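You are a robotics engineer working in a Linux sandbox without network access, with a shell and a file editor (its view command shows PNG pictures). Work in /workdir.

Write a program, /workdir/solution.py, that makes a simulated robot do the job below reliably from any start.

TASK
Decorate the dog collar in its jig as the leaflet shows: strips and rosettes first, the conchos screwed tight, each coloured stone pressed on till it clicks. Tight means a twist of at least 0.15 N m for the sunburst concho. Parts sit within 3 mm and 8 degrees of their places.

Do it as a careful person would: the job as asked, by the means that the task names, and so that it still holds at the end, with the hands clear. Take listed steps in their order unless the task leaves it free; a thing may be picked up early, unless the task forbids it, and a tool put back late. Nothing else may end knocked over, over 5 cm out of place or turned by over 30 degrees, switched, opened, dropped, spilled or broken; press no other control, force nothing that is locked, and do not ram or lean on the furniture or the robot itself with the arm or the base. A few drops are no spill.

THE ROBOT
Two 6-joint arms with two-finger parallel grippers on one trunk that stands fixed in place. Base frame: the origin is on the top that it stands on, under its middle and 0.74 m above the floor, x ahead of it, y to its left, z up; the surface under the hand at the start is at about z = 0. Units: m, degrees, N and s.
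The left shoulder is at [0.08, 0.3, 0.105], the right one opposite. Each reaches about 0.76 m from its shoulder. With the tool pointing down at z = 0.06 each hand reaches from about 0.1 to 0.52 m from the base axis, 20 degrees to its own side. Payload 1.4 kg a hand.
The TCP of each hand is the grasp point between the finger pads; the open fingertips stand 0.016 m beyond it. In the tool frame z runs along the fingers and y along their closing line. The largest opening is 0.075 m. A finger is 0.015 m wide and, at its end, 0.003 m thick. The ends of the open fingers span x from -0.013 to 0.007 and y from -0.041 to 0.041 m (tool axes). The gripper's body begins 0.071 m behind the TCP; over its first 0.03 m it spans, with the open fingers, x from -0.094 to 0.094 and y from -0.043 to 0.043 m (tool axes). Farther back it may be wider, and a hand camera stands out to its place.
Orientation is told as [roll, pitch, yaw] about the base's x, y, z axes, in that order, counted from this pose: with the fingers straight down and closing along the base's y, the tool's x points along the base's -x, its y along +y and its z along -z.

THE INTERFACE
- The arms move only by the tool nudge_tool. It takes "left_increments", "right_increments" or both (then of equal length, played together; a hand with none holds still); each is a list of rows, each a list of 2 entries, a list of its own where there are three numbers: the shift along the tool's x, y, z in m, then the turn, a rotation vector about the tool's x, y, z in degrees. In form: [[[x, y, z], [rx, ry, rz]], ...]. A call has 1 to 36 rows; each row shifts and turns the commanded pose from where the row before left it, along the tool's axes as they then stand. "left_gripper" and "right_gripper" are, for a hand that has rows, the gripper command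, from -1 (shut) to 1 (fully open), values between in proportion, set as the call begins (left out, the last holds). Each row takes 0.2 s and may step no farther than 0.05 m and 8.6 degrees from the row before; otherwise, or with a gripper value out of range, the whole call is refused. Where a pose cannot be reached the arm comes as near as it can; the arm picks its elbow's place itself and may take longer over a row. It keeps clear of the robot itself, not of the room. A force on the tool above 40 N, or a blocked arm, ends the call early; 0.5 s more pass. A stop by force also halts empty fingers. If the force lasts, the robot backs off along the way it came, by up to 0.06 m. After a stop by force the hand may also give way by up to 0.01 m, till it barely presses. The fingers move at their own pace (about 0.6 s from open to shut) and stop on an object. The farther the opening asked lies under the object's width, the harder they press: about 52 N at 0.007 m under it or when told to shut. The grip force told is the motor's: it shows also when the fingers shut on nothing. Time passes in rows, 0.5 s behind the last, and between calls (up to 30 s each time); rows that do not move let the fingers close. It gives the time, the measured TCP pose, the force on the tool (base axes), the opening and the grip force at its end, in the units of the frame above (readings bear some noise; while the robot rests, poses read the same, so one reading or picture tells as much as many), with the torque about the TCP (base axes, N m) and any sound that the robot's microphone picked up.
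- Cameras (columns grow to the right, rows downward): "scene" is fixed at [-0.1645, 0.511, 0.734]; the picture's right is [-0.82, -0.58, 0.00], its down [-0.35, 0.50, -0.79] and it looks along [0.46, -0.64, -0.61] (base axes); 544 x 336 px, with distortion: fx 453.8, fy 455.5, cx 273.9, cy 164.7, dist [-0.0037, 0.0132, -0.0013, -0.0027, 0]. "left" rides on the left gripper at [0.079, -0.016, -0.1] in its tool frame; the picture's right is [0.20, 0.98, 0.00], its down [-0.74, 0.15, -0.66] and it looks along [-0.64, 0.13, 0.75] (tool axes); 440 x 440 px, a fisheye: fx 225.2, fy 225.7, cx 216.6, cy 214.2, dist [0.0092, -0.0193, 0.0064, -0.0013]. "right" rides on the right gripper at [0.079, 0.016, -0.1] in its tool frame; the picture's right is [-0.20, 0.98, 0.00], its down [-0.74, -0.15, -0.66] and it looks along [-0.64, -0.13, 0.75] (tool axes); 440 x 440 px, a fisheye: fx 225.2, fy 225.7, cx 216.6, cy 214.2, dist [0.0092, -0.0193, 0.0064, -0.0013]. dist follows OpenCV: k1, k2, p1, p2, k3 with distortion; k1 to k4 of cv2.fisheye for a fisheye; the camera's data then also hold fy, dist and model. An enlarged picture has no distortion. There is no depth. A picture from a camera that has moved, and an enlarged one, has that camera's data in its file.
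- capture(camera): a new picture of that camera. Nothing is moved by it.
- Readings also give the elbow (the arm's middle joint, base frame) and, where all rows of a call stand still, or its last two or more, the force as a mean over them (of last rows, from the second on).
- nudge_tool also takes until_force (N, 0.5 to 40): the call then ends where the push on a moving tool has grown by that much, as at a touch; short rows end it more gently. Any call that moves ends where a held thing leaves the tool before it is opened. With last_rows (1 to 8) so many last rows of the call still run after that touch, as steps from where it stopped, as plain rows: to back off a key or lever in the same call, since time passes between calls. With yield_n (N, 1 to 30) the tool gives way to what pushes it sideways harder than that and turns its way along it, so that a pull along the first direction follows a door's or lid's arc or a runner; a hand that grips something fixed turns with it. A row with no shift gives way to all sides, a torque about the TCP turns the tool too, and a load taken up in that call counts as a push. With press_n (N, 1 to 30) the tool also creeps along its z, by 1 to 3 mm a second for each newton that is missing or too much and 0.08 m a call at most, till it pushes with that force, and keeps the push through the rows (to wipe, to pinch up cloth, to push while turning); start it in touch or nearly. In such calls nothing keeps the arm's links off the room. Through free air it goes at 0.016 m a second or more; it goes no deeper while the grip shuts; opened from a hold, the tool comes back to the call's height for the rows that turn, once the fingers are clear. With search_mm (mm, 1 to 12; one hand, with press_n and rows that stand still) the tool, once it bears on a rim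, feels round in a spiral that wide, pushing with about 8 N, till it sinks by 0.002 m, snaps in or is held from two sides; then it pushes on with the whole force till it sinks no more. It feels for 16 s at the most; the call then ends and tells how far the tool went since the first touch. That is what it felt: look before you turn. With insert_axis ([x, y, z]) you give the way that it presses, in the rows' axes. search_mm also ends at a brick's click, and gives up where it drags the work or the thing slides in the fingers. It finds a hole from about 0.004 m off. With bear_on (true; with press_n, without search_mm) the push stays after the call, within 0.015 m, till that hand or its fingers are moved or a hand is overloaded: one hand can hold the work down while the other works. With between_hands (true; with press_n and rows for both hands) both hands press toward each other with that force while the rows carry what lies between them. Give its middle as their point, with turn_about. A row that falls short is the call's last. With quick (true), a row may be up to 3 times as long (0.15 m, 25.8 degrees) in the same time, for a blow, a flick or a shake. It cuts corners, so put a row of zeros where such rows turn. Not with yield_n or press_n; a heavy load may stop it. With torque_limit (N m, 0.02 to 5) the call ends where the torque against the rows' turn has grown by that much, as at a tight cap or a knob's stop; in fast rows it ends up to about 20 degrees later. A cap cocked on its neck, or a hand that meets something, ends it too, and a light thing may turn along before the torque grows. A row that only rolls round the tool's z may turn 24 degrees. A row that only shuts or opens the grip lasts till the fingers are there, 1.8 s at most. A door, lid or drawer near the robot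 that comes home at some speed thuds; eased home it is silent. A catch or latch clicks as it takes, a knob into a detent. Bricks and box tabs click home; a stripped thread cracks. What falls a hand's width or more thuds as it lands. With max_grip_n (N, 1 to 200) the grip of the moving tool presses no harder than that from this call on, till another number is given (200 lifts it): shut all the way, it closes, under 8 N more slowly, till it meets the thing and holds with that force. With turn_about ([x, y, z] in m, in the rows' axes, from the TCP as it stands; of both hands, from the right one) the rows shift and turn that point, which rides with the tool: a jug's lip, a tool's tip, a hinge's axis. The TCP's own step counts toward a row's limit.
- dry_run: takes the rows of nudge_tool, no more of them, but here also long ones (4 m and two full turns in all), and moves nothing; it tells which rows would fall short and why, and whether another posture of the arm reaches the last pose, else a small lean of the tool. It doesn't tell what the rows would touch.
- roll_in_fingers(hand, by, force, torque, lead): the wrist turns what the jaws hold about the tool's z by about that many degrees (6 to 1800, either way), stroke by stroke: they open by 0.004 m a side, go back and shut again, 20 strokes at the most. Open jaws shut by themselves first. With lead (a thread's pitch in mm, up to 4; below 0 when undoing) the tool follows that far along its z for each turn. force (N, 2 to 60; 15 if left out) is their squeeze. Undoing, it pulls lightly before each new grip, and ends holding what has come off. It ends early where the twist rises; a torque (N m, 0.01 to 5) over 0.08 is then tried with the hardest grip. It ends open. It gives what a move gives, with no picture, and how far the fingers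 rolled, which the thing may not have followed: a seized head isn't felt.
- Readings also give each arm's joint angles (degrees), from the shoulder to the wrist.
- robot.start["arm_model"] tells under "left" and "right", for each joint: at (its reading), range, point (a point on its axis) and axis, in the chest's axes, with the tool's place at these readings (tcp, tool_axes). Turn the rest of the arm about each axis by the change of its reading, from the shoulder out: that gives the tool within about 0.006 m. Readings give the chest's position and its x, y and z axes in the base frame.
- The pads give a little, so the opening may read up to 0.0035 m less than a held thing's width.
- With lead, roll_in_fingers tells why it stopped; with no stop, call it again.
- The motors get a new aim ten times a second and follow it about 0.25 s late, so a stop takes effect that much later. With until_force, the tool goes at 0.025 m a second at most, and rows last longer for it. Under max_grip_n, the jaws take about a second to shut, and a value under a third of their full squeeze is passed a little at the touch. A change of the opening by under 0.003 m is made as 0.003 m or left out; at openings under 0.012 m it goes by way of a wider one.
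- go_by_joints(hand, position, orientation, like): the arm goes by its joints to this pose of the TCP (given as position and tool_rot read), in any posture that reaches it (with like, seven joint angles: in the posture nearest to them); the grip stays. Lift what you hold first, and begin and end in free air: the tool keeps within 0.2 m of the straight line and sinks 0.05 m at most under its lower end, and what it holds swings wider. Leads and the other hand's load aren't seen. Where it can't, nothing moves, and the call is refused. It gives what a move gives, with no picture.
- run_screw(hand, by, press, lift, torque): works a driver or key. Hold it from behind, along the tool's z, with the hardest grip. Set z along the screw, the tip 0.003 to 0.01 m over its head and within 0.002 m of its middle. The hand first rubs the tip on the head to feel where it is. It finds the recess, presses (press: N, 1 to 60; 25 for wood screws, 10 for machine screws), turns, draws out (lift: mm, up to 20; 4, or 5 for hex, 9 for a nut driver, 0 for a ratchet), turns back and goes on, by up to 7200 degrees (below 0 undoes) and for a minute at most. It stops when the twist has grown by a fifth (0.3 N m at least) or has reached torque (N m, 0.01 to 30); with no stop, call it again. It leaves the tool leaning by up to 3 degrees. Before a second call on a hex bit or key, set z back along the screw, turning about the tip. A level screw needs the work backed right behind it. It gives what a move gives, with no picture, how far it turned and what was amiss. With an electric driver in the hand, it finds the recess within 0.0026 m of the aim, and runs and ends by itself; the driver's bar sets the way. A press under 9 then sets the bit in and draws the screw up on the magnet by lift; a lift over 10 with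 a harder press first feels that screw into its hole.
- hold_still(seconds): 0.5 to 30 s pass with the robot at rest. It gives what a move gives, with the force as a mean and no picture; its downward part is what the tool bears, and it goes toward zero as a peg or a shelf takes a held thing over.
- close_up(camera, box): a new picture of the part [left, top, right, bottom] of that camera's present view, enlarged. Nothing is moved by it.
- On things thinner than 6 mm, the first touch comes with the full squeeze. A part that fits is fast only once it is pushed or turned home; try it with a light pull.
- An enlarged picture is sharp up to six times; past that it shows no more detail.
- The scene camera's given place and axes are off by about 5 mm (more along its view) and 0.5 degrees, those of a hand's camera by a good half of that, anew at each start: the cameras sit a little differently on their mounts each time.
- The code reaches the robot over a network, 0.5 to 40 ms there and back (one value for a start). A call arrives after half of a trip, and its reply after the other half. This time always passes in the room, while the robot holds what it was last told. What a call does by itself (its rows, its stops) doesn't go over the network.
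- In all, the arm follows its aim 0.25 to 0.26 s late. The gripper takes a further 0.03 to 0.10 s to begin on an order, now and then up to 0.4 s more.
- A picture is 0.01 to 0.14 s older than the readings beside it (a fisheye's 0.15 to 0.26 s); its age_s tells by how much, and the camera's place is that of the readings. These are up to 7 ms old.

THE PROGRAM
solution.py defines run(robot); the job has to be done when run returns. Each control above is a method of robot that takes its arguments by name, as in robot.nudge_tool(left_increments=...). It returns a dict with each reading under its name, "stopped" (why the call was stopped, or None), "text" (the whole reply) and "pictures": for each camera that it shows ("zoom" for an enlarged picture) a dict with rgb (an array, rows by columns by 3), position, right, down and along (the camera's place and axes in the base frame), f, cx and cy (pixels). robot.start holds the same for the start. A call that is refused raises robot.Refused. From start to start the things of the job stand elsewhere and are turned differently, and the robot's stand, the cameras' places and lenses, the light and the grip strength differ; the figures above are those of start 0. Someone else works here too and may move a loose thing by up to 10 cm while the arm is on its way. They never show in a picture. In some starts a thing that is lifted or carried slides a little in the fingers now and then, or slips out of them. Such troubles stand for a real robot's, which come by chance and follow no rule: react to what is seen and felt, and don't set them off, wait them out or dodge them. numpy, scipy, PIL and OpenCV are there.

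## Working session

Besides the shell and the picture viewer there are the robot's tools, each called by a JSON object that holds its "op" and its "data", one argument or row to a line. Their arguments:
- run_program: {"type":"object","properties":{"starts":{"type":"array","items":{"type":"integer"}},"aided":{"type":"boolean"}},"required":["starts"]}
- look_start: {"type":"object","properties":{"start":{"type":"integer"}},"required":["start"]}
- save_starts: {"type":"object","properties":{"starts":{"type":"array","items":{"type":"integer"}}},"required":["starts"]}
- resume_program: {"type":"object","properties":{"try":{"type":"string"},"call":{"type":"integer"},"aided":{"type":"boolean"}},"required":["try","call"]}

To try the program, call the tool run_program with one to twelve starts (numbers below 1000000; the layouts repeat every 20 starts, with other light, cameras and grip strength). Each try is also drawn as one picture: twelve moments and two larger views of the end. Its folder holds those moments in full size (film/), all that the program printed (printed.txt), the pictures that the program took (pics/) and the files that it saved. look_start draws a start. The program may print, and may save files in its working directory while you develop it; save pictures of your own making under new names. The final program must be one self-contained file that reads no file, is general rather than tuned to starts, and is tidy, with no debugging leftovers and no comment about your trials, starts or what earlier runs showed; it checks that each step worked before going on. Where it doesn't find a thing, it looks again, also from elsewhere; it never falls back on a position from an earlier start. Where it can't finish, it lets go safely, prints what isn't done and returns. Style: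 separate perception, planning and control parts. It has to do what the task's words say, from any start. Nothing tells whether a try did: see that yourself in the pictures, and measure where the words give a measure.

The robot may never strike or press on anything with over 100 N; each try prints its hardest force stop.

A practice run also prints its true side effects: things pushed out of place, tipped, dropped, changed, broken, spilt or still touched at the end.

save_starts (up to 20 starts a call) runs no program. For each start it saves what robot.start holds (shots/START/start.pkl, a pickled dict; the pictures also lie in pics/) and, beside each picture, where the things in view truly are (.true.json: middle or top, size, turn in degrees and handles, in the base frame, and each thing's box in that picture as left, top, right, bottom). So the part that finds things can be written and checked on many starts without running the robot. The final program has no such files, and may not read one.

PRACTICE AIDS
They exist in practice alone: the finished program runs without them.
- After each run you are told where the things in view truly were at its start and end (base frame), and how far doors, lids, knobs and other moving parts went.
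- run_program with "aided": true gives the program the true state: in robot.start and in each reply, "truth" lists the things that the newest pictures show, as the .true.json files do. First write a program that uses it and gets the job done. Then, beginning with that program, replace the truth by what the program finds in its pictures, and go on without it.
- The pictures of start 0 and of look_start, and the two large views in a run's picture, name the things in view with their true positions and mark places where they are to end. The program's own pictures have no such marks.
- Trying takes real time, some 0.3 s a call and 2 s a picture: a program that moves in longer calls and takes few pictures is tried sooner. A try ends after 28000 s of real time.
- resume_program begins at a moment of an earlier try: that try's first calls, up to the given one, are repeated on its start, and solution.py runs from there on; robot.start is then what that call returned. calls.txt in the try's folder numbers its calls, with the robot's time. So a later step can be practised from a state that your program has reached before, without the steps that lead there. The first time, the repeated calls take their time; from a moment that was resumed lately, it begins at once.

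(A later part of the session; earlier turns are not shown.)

{"op": "run_program", "data": {
  "starts": [300,301,302,303,304,307,309,311,314,317]
}}

```text
start 300: the program ran to its end; ended at 1883 s after 391 calls; force stops 0; side effects: none; picture: runs/034_start300/film.png
truly, at the start (base frame, m): leather overlay strip middle [0.34, 0.042, 0.018], turned -87.0 degrees; leather overlay strip middle [0.346, -0.282, 0.018], turned -90.0 degrees; leather rosette middle [0.275, -0.025, 0.018], turned -90.0 degrees; leather rosette middle [0.275, -0.315, 0.018], turned -90.0 degrees; leather rosette middle [0.275, 0.095, 0.018], turned -90.0 degrees; sunburst concho middle [0.257, 0.239, 0.005], turned 98.0 degrees; sunburst concho middle [0.235, -0.425, 0.005], turned -144.0 degrees; sunburst concho middle [0.255, -0.162, 0.013], turned 159.0 degrees; stone stud middle [0.309, -0.374, 0.006], turned -79.0 degrees; stone stud middle [0.384, -0.301, 0.006], turned -111.0 degrees; stone stud middle [0.285, -0.231, 0.014], turned -171.0 degrees; stone stud middle [0.398, -0.194, 0.006], turned -45.0 degrees; stone stud middle [0.39, -0.012, 0.006], turned 142.0 degrees; stone stud middle [0.315, 0.143, 0.01], turned 160.0 degrees; knurled pommel nut middle [0.315, 0.305, 0.011], turned 90.0 degrees; steel butt ring middle [0.32, 0.38, 0.005], turned -90.0 degrees
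truly, at the end (base frame, m): leather overlay strip middle [0.238, -0.255, 0.006], turned -90.0 degrees; leather overlay strip middle [0.19, 0.027, 0.015], turned -90.0 degrees; leather rosette middle [0.275, -0.025, 0.018], turned -90.0 degrees; leather rosette middle [0.275, -0.315, 0.018], turned -90.0 degrees; leather rosette middle [0.275, 0.095, 0.018], turned -90.0 degrees; sunburst concho middle [0.257, 0.239, 0.005], turned 98.0 degrees; sunburst concho middle [0.235, -0.425, 0.005], turned -144.0 degrees; sunburst concho middle [0.255, -0.162, 0.013], turned 159.0 degrees; stone stud middle [0.309, -0.374, 0.006], turned -79.0 degrees; stone stud middle [0.384, -0.301, 0.006], turned -111.0 degrees; stone stud middle [0.285, -0.231, 0.014], turned -171.0 degrees; stone stud middle [0.398, -0.194, 0.006], turned -45.0 degrees; stone stud middle [0.39, -0.012, 0.006], turned 142.0 degrees; stone stud middle [0.315, 0.143, 0.01], turned 160.0 degrees; leather handle ring middle [0.24, 0.325, 0.007], turned -90.0 degrees; leather handle ring middle [0.25, 0.395, 0.007], turned -90.0 degrees
Giving up: st-128 couldn't be fitted.
Not done: st-128; ro54; ro0; ro-54; co54; co0; co-54; st160; st128; st96; st-96; st-128; st-160
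calls 391 sim 1882.8 real 4865

start 301: the program ran to its end; ended at 530 s after 233 calls; force stops 0; side effects: none; picture: runs/034_start301/film.png
truly, at the start (base frame, m): leather overlay strip middle [0.395, 0.209, 0.018], turned -94.0 degrees; leather overlay strip middle [0.385, -0.135, 0.018], turned -90.0 degrees; leather rosette middle [0.325, 0.125, 0.018], turned -90.0 degrees; leather rosette middle [0.325, -0.165, 0.018], turned -90.0 degrees; leather rosette middle [0.325, 0.245, 0.018], turned -90.0 degrees; sunburst concho middle [0.332, 0.358, 0.005], turned 3.0 degrees; sunburst concho middle [0.456, -0.218, 0.005], turned -40.0 degrees; sunburst concho middle [0.448, -0.139, 0.005], turned -163.0 degrees; stone stud middle [0.348, -0.026, 0.014], turned 173.0 degrees; stone stud middle [0.303, -0.083, 0.014], turned -3.0 degrees; stone stud middle [0.351, -0.283, 0.006], turned 166.0 degrees; stone stud middle [0.426, -0.051, 0.006], turned 78.0 degrees; stone stud middle [0.156, 0.174, 0.006], turned -171.0 degrees; stone stud middle [0.44, -0.011, 0.006], turned 160.0 degrees; knurled pommel nut middle [0.365, 0.455, 0.011], turned 90.0 degrees; leather handle ring middle [0.29, 0.475, 0.007], turned -90.0 degrees
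truly, at the end (base frame, m): leather overlay strip middle [0.24, 0.179, 0.015], turned 90.0 degrees; leather overlay strip middle [0.239, -0.077, 0.015], turned -90.0 degrees; leather rosette middle [0.325, 0.125, 0.018], turned -90.0 degrees; leather rosette middle [0.325, -0.165, 0.018], turned -90.0 degrees; leather rosette middle [0.325, 0.245, 0.018], turned -90.0 degrees; sunburst concho middle [0.332, 0.358, 0.005], turned 3.0 degrees; sunburst concho middle [0.456, -0.218, 0.005], turned -40.0 degrees; sunburst concho middle [0.448, -0.139, 0.005], turned -163.0 degrees; stone stud middle [0.348, -0.026, 0.014], turned 173.0 degrees; stone stud middle [0.303, -0.083, 0.014], turned -3.0 degrees; stone stud middle [0.351, -0.283, 0.006], turned 166.0 degrees; stone stud middle [0.426, -0.051, 0.006], turned 78.0 degrees; stone stud middle [0.156, 0.174, 0.006], turned -171.0 degrees; stone stud middle [0.44, -0.011, 0.006], turned 160.0 degrees; leather handle ring middle [0.22, 0.485, 0.007], turned -90.0 degrees; leather handle ring middle [0.3, 0.545, 0.007], turned -90.0 degrees
Giving up: strips done.
Not done: ro54; ro0; ro-54; co54; co0; co-54; st160; st128; st96; st-96; st-128; st-160
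calls 233 sim 529.6 real 741

start 302: the program ran to its end; ended at 503 s after 236 calls; force stops 0; side effects: none; picture: runs/034_start302/film.png
truly, at the start (base frame, m): leather overlay strip middle [0.383, 0.051, 0.014], turned -82.0 degrees; leather overlay strip middle [0.379, -0.234, 0.018], turned -83.0 degrees; leather rosette middle [0.325, 0.025, 0.018], turned -90.0 degrees; leather rosette middle [0.325, -0.265, 0.018], turned -90.0 degrees; leather rosette middle [0.325, 0.145, 0.018], turned -90.0 degrees; sunburst concho middle [0.333, 0.258, 0.005], turned -148.0 degrees; sunburst concho middle [0.341, -0.075, 0.013], turned -30.0 degrees; sunburst concho middle [0.336, -0.14, 0.013], turned -87.0 degrees; stone stud middle [0.289, -0.219, 0.006], turned 2.0 degrees; stone stud middle [0.36, -0.031, 0.014], turned -167.0 degrees; stone stud middle [0.453, 0.016, 0.006], turned -134.0 degrees; stone stud middle [0.46, 0.156, 0.006], turned 47.0 degrees; stone stud middle [0.445, -0.225, 0.006], turned -60.0 degrees; stone stud middle [0.344, -0.339, 0.006], turned 151.0 degrees; knurled pommel nut middle [0.365, 0.355, 0.011], turned 90.0 degrees; leather handle ring middle [0.29, 0.375, 0.007], turned -90.0 degrees
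truly, at the end (base frame, m): leather overlay strip middle [0.24, -0.177, 0.015], turned -90.0 degrees; leather overlay strip middle [0.24, 0.078, 0.015], turned -90.0 degrees; leather rosette middle [0.325, 0.025, 0.018], turned -90.0 degrees; leather rosette middle [0.325, -0.265, 0.018], turned -90.0 degrees; leather rosette middle [0.325, 0.145, 0.018], turned -90.0 degrees; sunburst concho middle [0.333, 0.258, 0.005], turned -148.0 degrees; sunburst concho middle [0.341, -0.075, 0.013], turned -30.0 degrees; sunburst concho middle [0.336, -0.14, 0.013], turned -87.0 degrees; stone stud middle [0.289, -0.219, 0.006], turned 2.0 degrees; stone stud middle [0.36, -0.031, 0.014], turned -167.0 degrees; stone stud middle [0.453, 0.016, 0.006], turned -134.0 degrees; stone stud middle [0.46, 0.156, 0.006], turned 47.0 degrees; stone stud middle [0.445, -0.225, 0.006], turned -60.0 degrees; stone stud middle [0.344, -0.339, 0.006], turned 151.0 degrees; knurled pommel nut middle [0.365, 0.355, 0.011], turned 90.0 degrees; dog collar middle [0.24, -0.061, 0.015], turned -90.0 degrees
Giving up: strips done.
Not done: ro54; ro0; ro-54; co54; co0; co-54; st160; st128; st96; st-96; st-128; st-160
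calls 236 sim 503.0 real 766

start 303: the program ran to its end; ended at 1236 s after 194 calls; force stops 0; side effects: none; picture: runs/034_start303/film.png
truly, at the start (base frame, m): leather overlay strip middle [0.334, 0.009, 0.018], turned -89.0 degrees; leather overlay strip middle [0.337, -0.335, 0.018], turned -82.0 degrees; leather rosette middle [0.275, -0.075, 0.018], turned -90.0 degrees; leather rosette middle [0.275, -0.365, 0.018], turned -90.0 degrees; leather rosette middle [0.275, 0.045, 0.018], turned -90.0 degrees; sunburst concho middle [0.395, -0.036, 0.005], turned -111.0 degrees; sunburst concho middle [0.306, -0.461, 0.005], turned 116.0 degrees; sunburst concho middle [0.381, -0.226, 0.005], turned 68.0 degrees; stone stud middle [0.134, -0.032, 0.006], turned -23.0 degrees; stone stud middle [0.306, -0.134, 0.014], turned 160.0 degrees; stone stud middle [0.266, -0.234, 0.014], turned -159.0 degrees; stone stud middle [0.412, 0.076, 0.006], turned 159.0 degrees; stone stud middle [0.303, -0.249, 0.014], turned 28.0 degrees; stone stud middle [0.398, -0.097, 0.006], turned 107.0 degrees; knurled pommel nut middle [0.315, 0.255, 0.011], turned 90.0 degrees; steel butt ring middle [0.32, 0.33, 0.005], turned -90.0 degrees
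truly, at the end (base frame, m): leather overlay strip middle [0.19, -0.022, 0.015], turned -90.0 degrees; leather overlay strip middle [0.237, -0.001, 0.004], turned -90.0 degrees; leather rosette middle [0.275, -0.075, 0.018], turned -90.0 degrees; leather rosette middle [0.275, -0.365, 0.018], turned -90.0 degrees; leather rosette middle [0.276, 0.045, 0.018], turned -91.0 degrees; sunburst concho middle [0.395, -0.036, 0.005], turned -111.0 degrees; sunburst concho middle [0.306, -0.461, 0.005], turned 116.0 degrees; sunburst concho middle [0.381, -0.226, 0.005], turned 68.0 degrees; stone stud middle [0.134, -0.032, 0.006], turned -23.0 degrees; stone stud middle [0.306, -0.134, 0.014], turned 160.0 degrees; stone stud middle [0.266, -0.234, 0.014], turned -159.0 degrees; stone stud middle [0.412, 0.076, 0.006], turned 159.0 degrees; stone stud middle [0.303, -0.249, 0.014], turned 28.0 degrees; stone stud middle [0.398, -0.097, 0.006], turned 107.0 degrees; leather handle ring middle [0.25, 0.345, 0.007], turned -90.0 degrees; leather handle ring middle [0.24, 0.275, 0.007], turned -90.0 degrees
Giving up: no black strip was found within reach.
Not done: st-128; ro54; ro0; ro-54; co54; co0; co-54; st160; st128; st96; st-96; st-128; st-160
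calls 194 sim 1236.4 real 4287

start 304: the program ran to its end; ended at 989 s after 461 calls; force stops 0; side effects: none; picture: runs/034_start304/film.png
truly, at the start (base frame, m): leather overlay strip middle [0.397, 0.115, 0.018], turned -90.0 degrees; leather overlay strip middle [0.354, -0.151, 0.01], turned -97.0 degrees; leather rosette middle [0.325, 0.025, 0.018], turned -90.0 degrees; leather rosette middle [0.325, -0.265, 0.018], turned -90.0 degrees; leather rosette middle [0.325, 0.145, 0.018], turned -90.0 degrees; sunburst concho middle [0.275, 0.232, 0.005], turned 3.0 degrees; sunburst concho middle [0.455, -0.256, 0.005], turned -155.0 degrees; sunburst concho middle [0.451, -0.32, 0.005], turned -149.0 degrees; stone stud middle [0.36, -0.055, 0.014], turned 130.0 degrees; stone stud middle [0.444, 0.07, 0.006], turned 74.0 degrees; stone stud middle [0.451, 0.032, 0.006], turned -84.0 degrees; stone stud middle [0.434, -0.136, 0.006], turned -174.0 degrees; stone stud middle [0.343, 0.239, 0.006], turned -106.0 degrees; stone stud middle [0.152, -0.105, 0.006], turned -76.0 degrees; knurled pommel nut middle [0.365, 0.355, 0.011], turned 90.0 degrees; leather handle ring middle [0.29, 0.375, 0.007], turned -90.0 degrees
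truly, at the end (base frame, m): leather overlay strip middle [0.24, 0.077, 0.015], turned -90.0 degrees; leather overlay strip middle [0.239, 0.078, 0.018], turned -90.0 degrees; leather rosette middle [0.325, 0.025, 0.018], turned -90.0 degrees; leather rosette middle [0.325, -0.265, 0.018], turned -90.0 degrees; leather rosette middle [0.325, 0.145, 0.018], turned -90.0 degrees; sunburst concho middle [0.275, 0.232, 0.005], turned 3.0 degrees; sunburst concho middle [0.455, -0.256, 0.005], turned -155.0 degrees; sunburst concho middle [0.451, -0.32, 0.005], turned -149.0 degrees; stone stud middle [0.36, -0.055, 0.014], turned 130.0 degrees; stone stud middle [0.444, 0.07, 0.006], turned 74.0 degrees; stone stud middle [0.451, 0.032, 0.006], turned -84.0 degrees; stone stud middle [0.434, -0.136, 0.006], turned -174.0 degrees; stone stud middle [0.343, 0.239, 0.006], turned -106.0 degrees; stone stud middle [0.152, -0.105, 0.006], turned -76.0 degrees; leather handle ring middle [0.29, 0.375, 0.007], turned -90.0 degrees; leather handle ring middle [0.22, 0.385, 0.007], turned -90.0 degrees
Giving up: st128 couldn't be fitted.
Not done: st128; st-128; ro54; ro0; ro-54; co54; co0; co-54; st160; st128; st96; st-96; st-128; st-160
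calls 461 sim 988.9 real 1396

start 307: the program ran to its end; ended at 1578 s after 433 calls; force stops 0; side effects: none; picture: runs/034_start307/film.png
truly, at the start (base frame, m): leather overlay strip middle [0.335, 0.165, 0.018], turned -90.0 degrees; leather overlay strip middle [0.335, -0.073, 0.01], turned -92.0 degrees; leather rosette middle [0.275, 0.075, 0.018], turned -90.0 degrees; leather rosette middle [0.275, -0.215, 0.018], turned -90.0 degrees; leather rosette middle [0.275, 0.195, 0.018], turned -90.0 degrees; sunburst concho middle [0.187, 0.287, 0.005], turned 160.0 degrees; sunburst concho middle [0.256, -0.046, 0.013], turned 176.0 degrees; sunburst concho middle [0.236, -0.344, 0.005], turned -37.0 degrees; stone stud middle [0.399, -0.227, 0.006], turned 16.0 degrees; stone stud middle [0.393, 0.158, 0.006], turned 1.0 degrees; stone stud middle [0.378, -0.102, 0.006], turned 158.0 degrees; stone stud middle [0.401, 0.047, 0.006], turned -50.0 degrees; stone stud middle [0.243, 0.263, 0.006], turned 116.0 degrees; stone stud middle [0.256, -0.15, 0.014], turned -147.0 degrees; knurled pommel nut middle [0.315, 0.405, 0.011], turned 90.0 degrees; steel butt ring middle [0.32, 0.48, 0.005], turned -90.0 degrees
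truly, at the end (base frame, m): leather overlay strip middle [0.191, 0.129, 0.015], turned -90.0 degrees; leather overlay strip middle [0.237, -0.096, 0.004], turned -90.0 degrees; leather rosette middle [0.275, 0.075, 0.018], turned -90.0 degrees; leather rosette middle [0.275, -0.215, 0.018], turned -90.0 degrees; leather rosette middle [0.275, 0.195, 0.018], turned -90.0 degrees; sunburst concho middle [0.187, 0.287, 0.005], turned 160.0 degrees; sunburst concho middle [0.256, -0.046, 0.013], turned 176.0 degrees; sunburst concho middle [0.236, -0.344, 0.005], turned -37.0 degrees; stone stud middle [0.399, -0.227, 0.006], turned 16.0 degrees; stone stud middle [0.393, 0.158, 0.006], turned 1.0 degrees; stone stud middle [0.378, -0.102, 0.006], turned 158.0 degrees; stone stud middle [0.401, 0.047, 0.006], turned -50.0 degrees; stone stud middle [0.243, 0.263, 0.006], turned 116.0 degrees; stone stud middle [0.316, -0.076, 0.014], turned -129.0 degrees; leather handle ring middle [0.24, 0.425, 0.007], turned -90.0 degrees; knurled pommel nut middle [0.315, 0.405, 0.011], turned 90.0 degrees
Giving up: st-128 couldn't be fitted.
Not done: st-128; ro54; ro0; ro-54; co54; co0; co-54; st160; st128; st96; st-96; st-128; st-160
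calls 433 sim 1577.5 real 3605

start 309: the program ran to its end; ended at 1597 s after 265 calls; force stops 0; side effects: none; picture: runs/034_start309/film.png
truly, at the start (base frame, m): leather overlay strip middle [0.384, -0.008, 0.017], turned -87.0 degrees; leather overlay strip middle [0.386, -0.281, 0.015], turned -92.0 degrees; leather rosette middle [0.325, -0.075, 0.018], turned -90.0 degrees; leather rosette middle [0.325, -0.365, 0.018], turned -90.0 degrees; leather rosette middle [0.325, 0.045, 0.018], turned -90.0 degrees; sunburst concho middle [0.404, -0.099, 0.013], turned -105.0 degrees; sunburst concho middle [0.452, -0.209, 0.005], turned 85.0 degrees; sunburst concho middle [0.303, -0.167, 0.013], turned -136.0 degrees; stone stud middle [0.174, -0.145, 0.006], turned -178.0 degrees; stone stud middle [0.347, -0.252, 0.014], turned -11.0 degrees; stone stud middle [0.446, -0.296, 0.006], turned -23.0 degrees; stone stud middle [0.193, -0.448, 0.006], turned -27.0 degrees; stone stud middle [0.429, -0.441, 0.006], turned -71.0 degrees; stone stud middle [0.368, -0.145, 0.014], turned -163.0 degrees; knurled pommel nut middle [0.365, 0.255, 0.011], turned 90.0 degrees; steel butt ring middle [0.37, 0.33, 0.005], turned -90.0 degrees
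truly, at the end (base frame, m): leather overlay strip middle [0.239, -0.023, 0.015], turned -90.0 degrees; leather overlay strip middle [0.287, -0.048, 0.003], turned -90.0 degrees; leather rosette middle [0.3, -0.064, 0.009], turned -93.0 degrees; leather rosette middle [0.325, -0.365, 0.018], turned -90.0 degrees; leather rosette middle [0.325, 0.045, 0.018], turned -90.0 degrees; sunburst concho middle [0.404, -0.099, 0.013], turned -105.0 degrees; sunburst concho middle [0.452, -0.209, 0.005], turned 85.0 degrees; sunburst concho middle [0.303, -0.167, 0.013], turned -136.0 degrees; stone stud middle [0.174, -0.145, 0.006], turned -178.0 degrees; stone stud middle [0.347, -0.252, 0.014], turned -11.0 degrees; stone stud middle [0.446, -0.296, 0.006], turned -23.0 degrees; stone stud middle [0.193, -0.448, 0.006], turned -27.0 degrees; stone stud middle [0.429, -0.441, 0.006], turned -71.0 degrees; stone stud middle [0.368, -0.145, 0.014], turned -163.0 degrees; tapered brass ferrule middle [0.225, 0.355, 0.008], turned -90.0 degrees; leather handle ring middle [0.22, 0.285, 0.007], turned -90.0 degrees
Giving up: no black strip was found within reach.
Not done: st-128; ro54; ro0; ro-54; co54; co0; co-54; st160; st128; st96; st-96; st-128; st-160
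calls 265 sim 1597.1 real 4977

start 311: the program ran to its end; ended at 1317 s after 215 calls; force stops 0; side effects: none; picture: runs/034_start311/film.png
truly, at the start (base frame, m): leather overlay strip middle [0.335, 0.165, 0.018], turned -90.0 degrees; leather overlay strip middle [0.335, -0.185, 0.018], turned -90.0 degrees; leather rosette middle [0.275, 0.075, 0.018], turned -90.0 degrees; leather rosette middle [0.275, -0.215, 0.018], turned -90.0 degrees; leather rosette middle [0.275, 0.195, 0.018], turned -90.0 degrees; sunburst concho middle [0.329, 0.057, 0.013], turned -19.0 degrees; sunburst concho middle [0.257, -0.349, 0.005], turned 88.0 degrees; sunburst concho middle [0.323, -0.044, 0.013], turned -93.0 degrees; stone stud middle [0.309, -0.324, 0.006], turned -66.0 degrees; stone stud middle [0.401, -0.196, 0.006], turned -164.0 degrees; stone stud middle [0.395, -0.002, 0.006], turned -179.0 degrees; stone stud middle [0.307, -0.109, 0.014], turned 4.0 degrees; stone stud middle [0.33, -0.283, 0.006], turned 6.0 degrees; stone stud middle [0.247, 0.242, 0.006], turned -12.0 degrees; knurled pommel nut middle [0.315, 0.405, 0.011], turned 90.0 degrees; steel butt ring middle [0.32, 0.48, 0.005], turned -90.0 degrees
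truly, at the end (base frame, m): leather overlay strip middle [0.237, 0.101, 0.004], turned -90.0 degrees; leather overlay strip middle [0.19, 0.127, 0.015], turned -90.0 degrees; leather rosette middle [0.243, 0.063, 0.008], turned -49.0 degrees; leather rosette middle [0.275, -0.215, 0.018], turned -90.0 degrees; leather rosette middle [0.275, 0.195, 0.018], turned -90.0 degrees; sunburst concho middle [0.329, 0.057, 0.013], turned -19.0 degrees; sunburst concho middle [0.257, -0.349, 0.005], turned 88.0 degrees; sunburst concho middle [0.323, -0.044, 0.013], turned -93.0 degrees; stone stud middle [0.309, -0.324, 0.006], turned -66.0 degrees; stone stud middle [0.401, -0.196, 0.006], turned -164.0 degrees; stone stud middle [0.395, -0.002, 0.006], turned -179.0 degrees; stone stud middle [0.307, -0.109, 0.014], turned 4.0 degrees; stone stud middle [0.33, -0.283, 0.006], turned 6.0 degrees; stone stud middle [0.247, 0.242, 0.006], turned -12.0 degrees; leather handle ring middle [0.24, 0.425, 0.007], turned -90.0 degrees; knurled pommel nut middle [0.315, 0.405, 0.011], turned 90.0 degrees
Giving up: no black strip was found within reach.
Not done: st-128; ro54; ro0; ro-54; co54; co0; co-54; st160; st128; st96; st-96; st-128; st-160
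calls 215 sim 1317.3 real 4633

start 314: the program ran to its end; ended at 2636 s after 469 calls; force stops 0; side effects: none; picture: runs/034_start314/film.png
truly, at the start (base frame, m): leather overlay strip middle [0.385, 0.115, 0.018], turned -90.0 degrees; leather overlay strip middle [0.349, -0.149, 0.01], turned -84.0 degrees; leather rosette middle [0.325, 0.025, 0.018], turned -90.0 degrees; leather rosette middle [0.325, -0.265, 0.018], turned -90.0 degrees; leather rosette middle [0.325, 0.145, 0.018], turned -90.0 degrees; sunburst concho middle [0.19, 0.256, 0.005], turned -98.0 degrees; sunburst concho middle [0.334, -0.318, 0.009], turned -118.0 degrees; sunburst concho middle [0.436, -0.208, 0.005], turned 48.0 degrees; stone stud middle [0.405, -0.389, 0.006], turned -86.0 degrees; stone stud middle [0.286, -0.185, 0.006], turned -161.0 degrees; stone stud middle [0.447, -0.117, 0.006], turned -177.0 degrees; stone stud middle [0.442, -0.013, 0.006], turned 130.0 degrees; stone stud middle [0.462, 0.08, 0.006], turned -101.0 degrees; stone stud middle [0.405, 0.193, 0.01], turned 123.0 degrees; knurled pommel nut middle [0.365, 0.355, 0.011], turned 90.0 degrees; leather handle ring middle [0.29, 0.375, 0.007], turned -90.0 degrees
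truly, at the end (base frame, m): leather overlay strip middle [0.287, 0.1, 0.006], turned -90.0 degrees; leather overlay strip middle [0.24, 0.077, 0.015], turned -90.0 degrees; leather rosette middle [0.325, 0.025, 0.018], turned -90.0 degrees; leather rosette middle [0.325, -0.265, 0.018], turned -90.0 degrees; leather rosette middle [0.317, 0.141, 0.018], turned -101.0 degrees; sunburst concho middle [0.19, 0.256, 0.005], turned -98.0 degrees; sunburst concho middle [0.334, -0.318, 0.009], turned -118.0 degrees; sunburst concho middle [0.436, -0.208, 0.005], turned 48.0 degrees; stone stud middle [0.405, -0.389, 0.006], turned -86.0 degrees; stone stud middle [0.286, -0.185, 0.006], turned -161.0 degrees; stone stud middle [0.447, -0.117, 0.006], turned -177.0 degrees; stone stud middle [0.442, -0.013, 0.006], turned 130.0 degrees; stone stud middle [0.462, 0.08, 0.006], turned -101.0 degrees; stone stud middle [0.405, 0.193, 0.01], turned 123.0 degrees; leather handle ring middle [0.22, 0.385, 0.007], turned -90.0 degrees; leather handle ring middle [0.29, 0.375, 0.007], turned -90.0 degrees
Giving up: st-128 couldn't be fitted.
Not done: st-128; ro54; ro0; ro-54; co54; co0; co-54; st160; st128; st96; st-96; st-128; st-160
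calls 469 sim 2636.1 real 5984

start 317: the program ran to its end; ended at 566 s after 229 calls; force stops 0; side effects: none; picture: runs/034_start317/film.png
truly, at the start (base frame, m): leather overlay strip middle [0.382, 0.213, 0.018], turned -95.0 degrees; leather overlay strip middle [0.339, -0.082, 0.01], turned -86.0 degrees; leather rosette middle [0.325, 0.125, 0.018], turned -90.0 degrees; leather rosette middle [0.325, -0.165, 0.018], turned -90.0 degrees; leather rosette middle [0.325, 0.245, 0.018], turned -90.0 degrees; sunburst concho middle [0.316, 0.354, 0.005], turned -163.0 degrees; sunburst concho middle [0.45, -0.063, 0.005], turned -178.0 degrees; sunburst concho middle [0.447, -0.155, 0.005], turned 65.0 degrees; stone stud middle [0.364, -0.232, 0.006], turned 67.0 degrees; stone stud middle [0.456, 0.077, 0.006], turned 140.0 degrees; stone stud middle [0.181, -0.104, 0.006], turned 125.0 degrees; stone stud middle [0.339, 0.304, 0.006], turned -174.0 degrees; stone stud middle [0.376, 0.099, 0.014], turned 2.0 degrees; stone stud middle [0.451, 0.018, 0.006], turned -89.0 degrees; knurled pommel nut middle [0.365, 0.455, 0.011], turned 90.0 degrees; leather handle ring middle [0.29, 0.475, 0.007], turned -90.0 degrees
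truly, at the end (base frame, m): leather overlay strip middle [0.24, -0.077, 0.015], turned -90.0 degrees; leather overlay strip middle [0.241, 0.178, 0.015], turned -90.0 degrees; leather rosette middle [0.325, 0.125, 0.018], turned -90.0 degrees; leather rosette middle [0.325, -0.165, 0.018], turned -90.0 degrees; leather rosette middle [0.325, 0.245, 0.018], turned -90.0 degrees; sunburst concho middle [0.316, 0.354, 0.005], turned -163.0 degrees; sunburst concho middle [0.45, -0.063, 0.005], turned -178.0 degrees; sunburst concho middle [0.447, -0.155, 0.005], turned 65.0 degrees; stone stud middle [0.364, -0.232, 0.006], turned 67.0 degrees; stone stud middle [0.456, 0.077, 0.006], turned 140.0 degrees; stone stud middle [0.181, -0.104, 0.006], turned 125.0 degrees; stone stud middle [0.339, 0.304, 0.006], turned -174.0 degrees; stone stud middle [0.376, 0.099, 0.014], turned 2.0 degrees; stone stud middle [0.451, 0.018, 0.006], turned -89.0 degrees; leather handle ring middle [0.22, 0.485, 0.007], turned -90.0 degrees; leather handle ring middle [0.29, 0.475, 0.007], turned -90.0 degrees
Giving up: strips done.
Not done: ro54; ro0; ro-54; co54; co0; co-54; st160; st128; st96; st-96; st-128; st-160
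calls 229 sim 566.1 real 1011
```

```bash
cd /workdir; for s in 300 303 304 307 309 311 314; do echo "== $s"; grep -E "DROP|GRASP|TROUBLE|REST|DONE|discover strip|shut" runs/034_start$s/verbose.txt | cut -c1-170 | awk '!/GRASP strip -0.128 None/ || n++<2' | head -34; done
```

```text
== 300
6   discover strip [ 161.6 -201.2] black strip [ 157.6 -181.9   16.0] t0 0.87
22   discover strip [157.1 117.6] black strip [151.3 142.6  16.0] t0 0.79
59 GRASP strip 0.128 ('right', 'black strip [ 157.6 -181.9   16.0] t0', '[ 157.6 -181.9   32.0] [90  0  0]', 0.0357, 1.8) 0.8s
65 GRASP strip 0.128 ('right', 'black strip [ 155.6 -181.2   16.1] t0', '[ 155.6 -181.3   32.0] [90  0  0]', 0.0357, 1.0) 0.2s
73   shut 15 0.0256 16.0
75 DROP [ 6.0 -4.0  0.0] 0.19228483807761254
79 TROUBLE the strip isn't in the fingers as it was
85   discover strip [-10.0 131.0] black strip [-10.4 124.3  19.7] t15 0.74
85 GRASP strip 0.128 ('right', 'black strip [-10.4 124.3  19.7] t15', '[-12.1 108.3  34.8] [90  0 -6]', 0.0317, 7.5) 12.1s
90 GRASP strip 0.128 ('right', 'black strip [-10.0 124.5  19.9] t15', '[-11.8 108.5  34.8] [90  0 -6]', 0.0317, 7.0) 9.5s
98   shut 15 0.0252 11.5
114 DONE st128 t=190 real=310
114 GRASP strip -0.128 ('right', 'black strip [150.6 142.5  16.0] t0', '[150.3 149.0  31.9] [93 -6  0]', 0.0357, 4.0) 0.3s
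118 GRASP strip -0.128 ('right', 'black strip [149.9 142.1  16.0] t0', '[149.6 148.6  32.0] [93 -6  0]', 0.0357, 3.8) 0.3s
127   shut 15 0.0256 12.1
129 DROP [ 52.7 -26.5   0.0] 1.7580749237485946
133 TROUBLE the strip isn't in the fingers as it was
139   discover strip [  47.4 -153.5] None 0.47
140 GRASP strip -0.128 None 0.1s
143   discover strip [  46.9 -153.4] black strip [  46.8 -155.0   13.4] t17 0.48
144 GRASP strip -0.128 ('right', 'black strip [  46.8 -155.0   13.4] t17', '[  50.4 -139.0   29.3] [-88   0 -14]', 0.0357, 3.9) 3.5s
148   discover strip [  47.3 -155.1] None 0.36
149   discover strip [  45.5 -148.7] None 0.36
150   discover strip [ -87.4 -176.2] None 0.28
150 GRASP strip -0.128 None 0.3s
153   discover strip [  46.9 -153.3] black strip [  48.9 -154.0    5.2] t19 0.54
153 GRASP strip -0.128 ('right', 'black strip [  48.9 -154.0    5.2] t19', '[  53.6 -126.3   30.4] [90 -1 32]', np.float64(0.0447), 70.5) 129.7s
158   discover strip [ -87.7 -208.5] None 0.27
158 GRASP strip -0.128 ('right', 'black strip [  48.2 -154.2    4.1] t18', '[  53.0 -126.4   29.5] [90  0 32]', np.float64(0.0451), 84.7) 156.8s
162   discover strip [  47.7 -154.2] black strip [  48.3 -154.3    4.3] t18 0.58
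167 TROUBLE the fingers didn't get down beside the strip
173   discover strip [ -87.9 -208.2] None 0.27
173 GRASP strip -0.128 ('right', 'black strip [  48.3 -154.3    4.3] t18', '[  52.9 -154.3   29.5] [90  0 32]', np.float64(0.045), 76.9) 123.8s
178   discover strip [ -87.9 -217.4] None 0.26
== 303
27   discover strip [146.9 160.9] black strip [144.8 159.8  16.0] t0 0.89
35   discover strip [ 149.6 -191.5] black strip [ 147.7 -185.5   16.0] t0 0.86
60 GRASP strip 0.128 ('right', 'black strip [ 147.7 -185.5   16.0] t0', '[ 147.7 -185.4   32.0] [98  0  0]', 0.0357, 1.9) 0.6s
66 GRASP strip 0.128 ('right', 'black strip [ 146.3 -184.0   16.1] t1', '[ 146.3 -184.1   32.0] [98 -1  0]', 0.0357, 1.2) 0.2s
74   shut 15 0.0258 16.2
76 DROP [40.5 23.4  0.0] -2.865316464105126
80 TROUBLE the strip isn't in the fingers as it was
86   discover strip [ 47.2 119.7] None 0.34
86 GRASP strip 0.128 ('right', 'black strip [144.8 159.8  16.0] t0', '[144.8 159.7  32.0] [92  0  0]', 0.0357, 1.8) 0.3s
91   discover strip [ 48.5 147.2] None 0.42
91 GRASP strip 0.128 ('right', 'black strip [144.2 159.6  16.0] t0', '[144.2 159.6  32.0] [91  0  0]', 0.0357, 1.6) 0.1s
99   shut 15 0.0258 14.8
115 DONE st128 t=191 real=309
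115 GRASP strip -0.128 None 0.1s
118   discover strip [ 46.1 148.5] None 0.32
118 GRASP strip -0.128 None 0.1s
121   discover strip [ 46.0 148.6] black strip [ 48.0 147.5   9.0] t28 0.51
121 GRASP strip -0.128 ('right', 'black strip [ 48.0 147.5   9.0] t28', '[ 45.8 145.9  35.2] [86 -8 18]', np.float64(0.0443), 13.9) 11.4s
165   discover strip [ -72.7 -240.3] None 0.21
== 304
6   discover strip [ 112.2 -102.2] black strip [ 115.2 -100.5    8.0] t0 0.87
19   discover strip [159.9 149.1] None 0.66
51   discover strip [160.4 163.3] black strip [157.4 164.9  16.0] t0 0.91
62 GRASP strip 0.128 ('left', 'black strip [157.4 164.9  16.0] t0', '[157.4 164.9  32.0] [-90   0   0]', 0.0357, 1.7) 0.2s
66 GRASP strip 0.128 ('left', 'black strip [156.8 164.2  16.0] t0', '[156.8 164.3  32.0] [-90   0   0]', 0.0357, 0.9) 0.1s
74   shut 15 0.0258 15.5
76 DROP [10.8 -7.3  0.0] 0.08102984978375849
80 TROUBLE the strip isn't in the fingers as it was
86   discover strip [ 11.3 112.2] black strip [  9.7 122.1  19.8] t14 0.81
86 GRASP strip 0.128 ('left', 'black strip [  9.7 122.1  19.8] t14', '[ 11.1 146.1  34.8] [-89   0  -6]', 0.0317, 7.2) 8.8s
90 GRASP strip 0.128 ('left', 'black strip [  9.3 122.1  19.8] t14', '[ 10.8 146.1  34.9] [-89   0  -6]', 0.0317, 6.8) 4.1s
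98   shut 15 0.0253 12.5
106 TROUBLE the left hand was stopped: stopped in row 26 (left hand): the held thing left the tool; the commanded pose is now the measured one
111 GRASP strip 0.128 ('right', 'black strip [ 115.2 -100.5    8.0] t0', '[ 115.2 -100.5   24.5] [83  0  0]', 0.0357, 3.0) 0.5s
116 GRASP strip 0.128 ('right', 'black strip [ 113.8 -101.7    8.0] t0', '[ 113.8 -101.7   24.5] [83  0  0]', 0.0357, 2.1) 0.4s
125   shut 15 0.0258 9.0
141 TROUBLE the strip doesn't sit yet
147 GRASP strip 0.128 ('right', 'black strip [  0.6 129.2  16.9] t0', '[  0.6 129.3  33.3] [90  0  0]', 0.0357, 3.7) 1.0s
151 GRASP strip 0.128 ('right', 'black strip [  1.1 131.2  14.3] t0', '[  1.1 131.2  31.2] [90  0  0]', 0.0317, 9.4) 16.2s
160   shut 15 0.026 11.2
176 TROUBLE the strip doesn't sit yet
181 GRASP strip 0.128 ('right', 'black strip [  0.3 129.2  16.8] t0', '[  0.3 129.3  33.2] [90  0  0]', 0.0357, 3.7) 0.8s
185 GRASP strip 0.128 ('right', 'black strip [  0.6 130.9  14.3] t0', '[  0.6 130.9  31.2] [90  0  0]', 0.0317, 7.4) 10.0s
193   shut 15 0.026 11.2
209 TROUBLE the strip doesn't sit yet
215 GRASP strip 0.128 ('right', 'black strip [ -0.7 128.8  16.6] t0', '[ -0.7 128.8  33.1] [90  0  0]', 0.0357, 3.7) 1.0s
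219 GRASP strip 0.128 ('right', 'black strip [ -0.4 130.3  14.3] t0', '[ -0.4 130.3  31.2] [90  0  0]', 0.0317, 7.4) 11.3s
229   shut 15 0.026 10.5
245 TROUBLE the strip doesn't sit yet
250 GRASP strip 0.128 ('right', 'black strip [ -0.8 128.6  16.7] t0', '[ -0.8 128.7  33.1] [90  0  0]', 0.0357, 3.7) 1.0s
254 GRASP strip 0.128 ('right', 'black strip [ -0.5 130.2  14.3] t0', '[ -0.5 130.2  31.2] [90  0  0]', 0.0317, 7.4) 8.5s
263   shut 15 0.026 10.3
278 TROUBLE the strip doesn't sit yet
283 GRASP strip 0.128 ('right', 'black strip [ -0.1 128.1  16.7] t0', '[ -0.1 128.1  33.2] [90  0  0]', 0.0357, 3.7) 1.1s
== 307
6   discover strip [142.1 -86.1] black strip [146.6 -72.3   8.0] t0 0.88
22   discover strip [146.7 153.5] black strip [145.5 166.2  16.0] t0 0.89
62 GRASP strip 0.128 ('left', 'black strip [146.0 164.8  16.0] t0', '[146.0 164.8  32.0] [-90   0   0]', 0.0357, 1.2) 0.3s
66 GRASP strip 0.128 ('left', 'black strip [145.0 163.8  16.0] t0', '[145.0 163.8  32.0] [-90   0   0]', 0.0357, 0.4) 0.4s
74   shut 15 0.0255 15.8
76 DROP [ 7.2 -7.1  0.0] -2.9304101100804427
80 TROUBLE the strip isn't in the fingers as it was
86   discover strip [  8.8 117.1] black strip [  7.2 122.8  19.6] t24 0.74
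86 GRASP strip 0.128 ('left', 'black strip [  7.2 122.8  19.6] t24', '[  9.4 122.5  46.8] [-90   1  18]', np.float64(0.0458), 12.1) 1.8s
90 GRASP strip 0.128 ('left', 'black strip [  6.6 123.0  19.7] t24', '[  8.8 122.8  46.9] [-90   0  18]', np.float64(0.0457), 12.1) 5.6s
93   discover strip [  7.2 123.0] black strip [  6.6 123.0  19.6] t25 0.65
97   shut 15 0.0026 17.0
98 REST [128.4  60.5  38.9] [-90   0  32] 0.5363992987438442 1.2s
108   discover strip [140.3  58.0] None 0.17
109   discover strip [132.1  75.4] black strip [134.0  61.1   8.0] t0 0.84
109 GRASP strip 0.128 ('left', 'black strip [134.0  61.1   8.0] t0', '[134.0  61.1  24.4] [-91   0   0]', 0.0357, 1.9) 1.1s
113 GRASP strip 0.128 ('left', 'black strip [134.3  60.4   8.0] t0', '[134.3  60.4  24.5] [-91   0   0]', 0.0357, 1.4) 0.6s
122   shut 15 0.0255 15.1
137 DONE st128 t=249 real=371
137 GRASP strip -0.128 ('right', 'black strip [146.6 -72.3   8.0] t0', '[146.6 -72.3  24.5] [88  0  0]', 0.0357, 2.8) 1.1s
143   discover strip [236.8 -61.0] None 0.38
143 GRASP strip -0.128 ('right', 'black strip [144.8 -72.8   8.0] t0', '[144.8 -72.8  24.5] [88  0  0]', 0.0357, 1.4) 1.0s
153   shut 15 0.0255 14.0
155 DROP [44.8 36.3  0.0] -5.272458150588459
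159 TROUBLE the strip isn't in the fingers as it was
165   discover strip [  45.2 -130.8] None 0.38
165 GRASP strip -0.128 None 0.1s
168   discover strip [ -77.9 -391.4] None 0.20
169   discover strip [ 42.3 -96.1] black strip [ 42.1 -95.6   8.8] t43 0.69
169 GRASP strip -0.128 ('right', 'black strip [ 42.1 -95.6   8.8] t43', '[ 42.5 -95.6  32.3] [ 90   0 -18]', np.float64(0.0363), 91.0) 18.2s
173 GRASP strip -0.128 ('right', 'black strip [ 41.4 -95.2   9.0] t43', '[ 41.6 -67.4  32.7] [ 90   0 -18]', np.float64(0.0363), 86.7) 19.1s
177 GRASP strip -0.128 ('right', 'black strip [ 41.3 -95.4   9.0] t43', '[ 41.5 -67.6  32.7] [ 90   0 -18]', np.float64(0.0363), 86.1) 21.2s
181   discover strip [ 42.3 -95.4] black strip [ 41.8 -95.9   8.7] t43 0.63
186 TROUBLE the fingers didn't get down beside the strip
== 309
6   discover strip [ 149.2 -131.2] black strip [ 148.3 -129.9   13.7] t6 0.83
24   discover strip [154.4 116.7] black strip [149.7 141.6  10.9] t2 0.56
60 GRASP strip 0.128 ('right', 'black strip [ 148.3 -129.9   13.7] t6', '[ 148.3 -128.2   29.4] [88  6  0]', 0.0357, 1.8) 0.3s
65 GRASP strip 0.128 ('right', 'black strip [ 146.3 -129.7   13.9] t6', '[ 146.3 -128.1   29.7] [88  6  0]', 0.0357, 1.0) 0.3s
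73   shut 15 0.0258 17.2
75 DROP [ 49.8 -29.2   0.0] -6.294548839070778
79 TROUBLE the strip isn't in the fingers as it was
85   discover strip [47.8 98.5] black strip [ 47.1 102.0  11.0] t14 0.47
86 GRASP strip 0.128 ('right', 'black strip [149.7 141.6  10.9] t2', '[146.2 156.7  27.1] [103  -2   0]', 0.0357, 3.3) 3.0s
90   discover strip [149.7 141.5] black strip [144.2 141.8  15.8] t9 0.86
90 GRASP strip 0.128 ('right', 'black strip [144.2 141.8  15.8] t9', '[143.8 149.9  30.5] [93  0  0]', 0.0357, 3.2) 3.2s
99   shut 15 0.0255 14.1
100 REST [ 142.4 -318.0   18.8] [71  0  0] 3.037574442238391 4.4s
110   discover strip [ 140.0 -325.9] black strip [ 139.3 -327.2    0.0] t0 0.85
110 GRASP strip 0.128 ('right', 'black strip [ 139.3 -327.2    0.0] t0', '[ 139.3 -327.3   16.5] [70  0  0]', 0.0357, 2.6) 5.4s
114 GRASP strip 0.128 ('right', 'black strip [ 139.2 -327.2    0.0] t0', '[ 139.1 -327.2   16.5] [70  0  0]', 0.0357, 2.6) 4.2s
124   shut 15 0.0258 11.2
139 DONE st128 t=289 real=447
139 GRASP strip -0.128 ('right', 'black strip [ 47.1 102.0  11.0] t14', '[51.2 94.0 27.3] [90  0 14]', 0.0317, 20.1) 61.8s
143   discover strip [ 47.5 102.0] black strip [48.6 96.5 23.9] t14 0.52
143 GRASP strip -0.128 ('right', 'black strip [48.6 96.5 23.9] t14', '[44.7 97.0 39.2] [ 91   2 -14]', 0.0357, 2.1) 1.5s
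148   discover strip [48.3 96.6] None 0.39
148 TROUBLE the strip is no longer under the hand
154   discover strip [47.6 97.0] black strip [ 48.8 102.9   4.3] t20 0.66
154 GRASP strip -0.128 ('right', 'black strip [ 48.8 102.9   4.3] t20', '[53.3 71.8 29.1] [-96  10 -33]', np.float64(0.0445), 88.0) 110.6s
158 GRASP strip -0.128 ('right', 'black strip [ 48.9 103.1   4.3] t19', '[53.4 83.9 29.2] [-96  10 -33]', np.float64(0.0448), 90.0) 119.6s
167 TROUBLE the fingers didn't get down beside the strip
172 GRASP strip -0.128 ('right', 'black strip [ 48.6 102.8   4.2] t19', '[53.2 83.6 29.1] [-96  10 -33]', np.float64(0.0448), 91.2) 113.3s
176   discover strip [ 48.2 102.8] black strip [ 47.2 103.3   3.3] t13 0.65
176 GRASP strip -0.128 ('right', 'black strip [ 47.2 103.3   3.3] t13', '[51.6 84.2 29.4] [-96  10 -33]', np.float64(0.0464), 88.6) 143.3s
186 TROUBLE the fingers didn't get down beside the strip
192   discover strip [40.1 41.0] None 0.28
192 GRASP strip -0.128 None 129.8s
195 GRASP strip -0.128 None 128.7s
== 311
23   discover strip [ 148.1 -188.8] black strip [ 145.3 -185.2   16.0] t0 0.90
24   discover strip [146.7 152.9] black strip [146.1 166.3  16.0] t0 0.75
62 GRASP strip 0.128 ('left', 'black strip [145.9 165.1  16.0] t0', '[145.9 165.1  32.0] [-90   0   0]', 0.0357, 1.2) 0.1s
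66 GRASP strip 0.128 ('left', 'black strip [145.0 163.9  16.0] t0', '[145.0 163.9  32.0] [-90   0   0]', 0.0357, 0.5) 0.1s
74   shut 15 0.0258 9.5
76 DROP [ 58.8 -25.5   0.0] 4.463254570188806
80 TROUBLE the strip isn't in the fingers as it was
86   discover strip [ 46.5 131.0] None 0.47
86 GRASP strip 0.128 ('right', 'black strip [ 145.3 -185.2   16.0] t0', '[ 145.3 -185.1   32.0] [90  0  0]', 0.0357, 12.6) 0.2s
91 GRASP strip 0.128 ('right', 'black strip [ 144.9 -184.0   16.0] t0', '[ 144.9 -184.1   32.0] [90  0  0]', 0.0357, 1.7) 0.3s
99   shut 15 0.0256 16.2
115 DONE st128 t=188 real=294
115 GRASP strip -0.128 None 0.1s
119   discover strip [ 45.8 111.9] None 0.31
120 GRASP strip -0.128 None 0.1s
123   discover strip [ 45.7 111.0] None 0.37
135   discover strip [ 45.8 112.8] black strip [ 47.9 118.3   5.5] t21 0.50
136 GRASP strip -0.128 ('left', 'black strip [ 47.9 118.3   5.5] t21', '[ 52.7 145.7  30.7] [-90   1 -32]', np.float64(0.0439), 67.0) 104.7s
140   discover strip [ 47.4 118.3] black strip [ 47.1 100.6   2.7] t12 0.65
== 314
6   discover strip [107.9 -99.5] black strip [110.6 -98.0   8.0] t0 0.92
19   discover strip [146.6 155.2] black strip [145.4 166.2  16.0] t0 0.66
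59 GRASP strip 0.128 ('left', 'black strip [145.4 166.2  16.0] t0', '[145.4 166.2  32.0] [-90   0   0]', 0.0357, 1.5) 0.4s
63 GRASP strip 0.128 ('left', 'black strip [145.0 163.8  16.0] t0', '[145.0 163.8  32.0] [-90   0   0]', 0.0357, 0.7) 0.3s
71   shut 15 0.0258 8.9
73 DROP [49.2 18.8  0.0] 3.839278594000614
77 TROUBLE the strip isn't in the fingers as it was
83   discover strip [ 48.2 155.7] black strip [ 48.5 149.6   9.9] t9 0.49
83 GRASP strip 0.128 ('right', 'black strip [110.6 -98.0   8.0] t0', '[110.6 -98.0  24.5] [97  0  0]', 0.0357, 3.7) 6.3s
88 GRASP strip 0.128 ('right', 'black strip [109.1 -98.0   8.0] t0', '[109.1 -98.1  24.5] [96  0  0]', 0.0357, 2.5) 0.6s
97   shut 15 0.0256 15.8
113 DONE st128 t=193 real=303
113 GRASP strip -0.128 ('left', 'black strip [ 48.5 149.6   9.9] t9', '[ 52.2 173.6  25.5] [-90   0 -14]', 0.0317, 51.6) 93.8s
118   discover strip [ 48.8 149.6] None 0.39
119   discover strip [ 47.4 155.9] black strip [ 49.9 148.8   9.7] t16 0.43
120   discover strip [-185.1   83.2] None 0.16
120 GRASP strip -0.128 ('right', 'black strip [ 49.9 148.8   9.7] t16', '[ 48.1 172.2  29.3] [88  0 -6]', 0.0317, 60.3) 128.8s
125   discover strip [ 49.5 148.5] black strip [ 47.8 151.5  10.2] t3 0.62
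125 GRASP strip -0.128 ('right', 'black strip [ 47.8 151.5  10.2] t3', '[ 49.2 125.9  26.9] [90 -6  6]', 0.0357, 65.9) 139.4s
129   discover strip [ 47.9 151.5] black strip [ 47.6 149.2  13.1] t11 0.46
129 GRASP strip -0.128 ('left', 'black strip [ 47.6 149.2  13.1] t11', '[ 51.4 125.6  29.4] [-90  -2 -14]', 0.0357, 24.0) 30.1s
134   discover strip [ 47.9 149.2] black strip [ 49.3 155.3  24.8] t8 0.43
134 GRASP strip -0.128 ('left', 'black strip [ 49.3 155.3  24.8] t8', '[ 47.7 139.0  40.0] [-90   1   6]', 0.0357, 14.2) 1.3s
137   discover strip [ 49.1 155.2] black strip [ 47.3 150.6  12.6] t9 0.53
137 TROUBLE the strip doesn't lie as it seemed to
142 GRASP strip -0.128 ('left', 'black strip [ 47.3 150.6  12.6] t9', '[ 50.7 174.6  28.8] [-89   0 -14]', 0.0357, 26.2) 88.9s
146   discover strip [ 47.5 150.6] black strip [ 49.1 161.3  25.3] t12 0.50
147   discover strip [-185.0   82.0] None 0.16
147 GRASP strip -0.128 ('right', 'black strip [ 49.1 161.3  25.3] t12', '[ 45.3 160.6  40.2] [ 89  -3 -14]', 0.0357, 7.7) 0.2s
152   discover strip [ 48.8 161.2] black strip [ 51.6 158.9   0.0] t0 0.54
152 GRASP strip -0.128 ('right', 'black strip [ 51.6 158.9   0.0] t0', '[ 50.2 158.9  15.6] [90  0 -6]', 0.0317, 103.8) 167.5s
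159   discover strip [ 51.6 158.9] black strip [ 50.3 151.8   4.5] t20 0.65
159 TROUBLE the strip doesn't lie as it seemed to
164 GRASP strip -0.128 ('left', 'black strip [ 50.3 151.8   4.5] t20', '[ 55.0 167.7  29.4] [90  0 32]', np.float64(0.0445), 79.3) 97.2s
```

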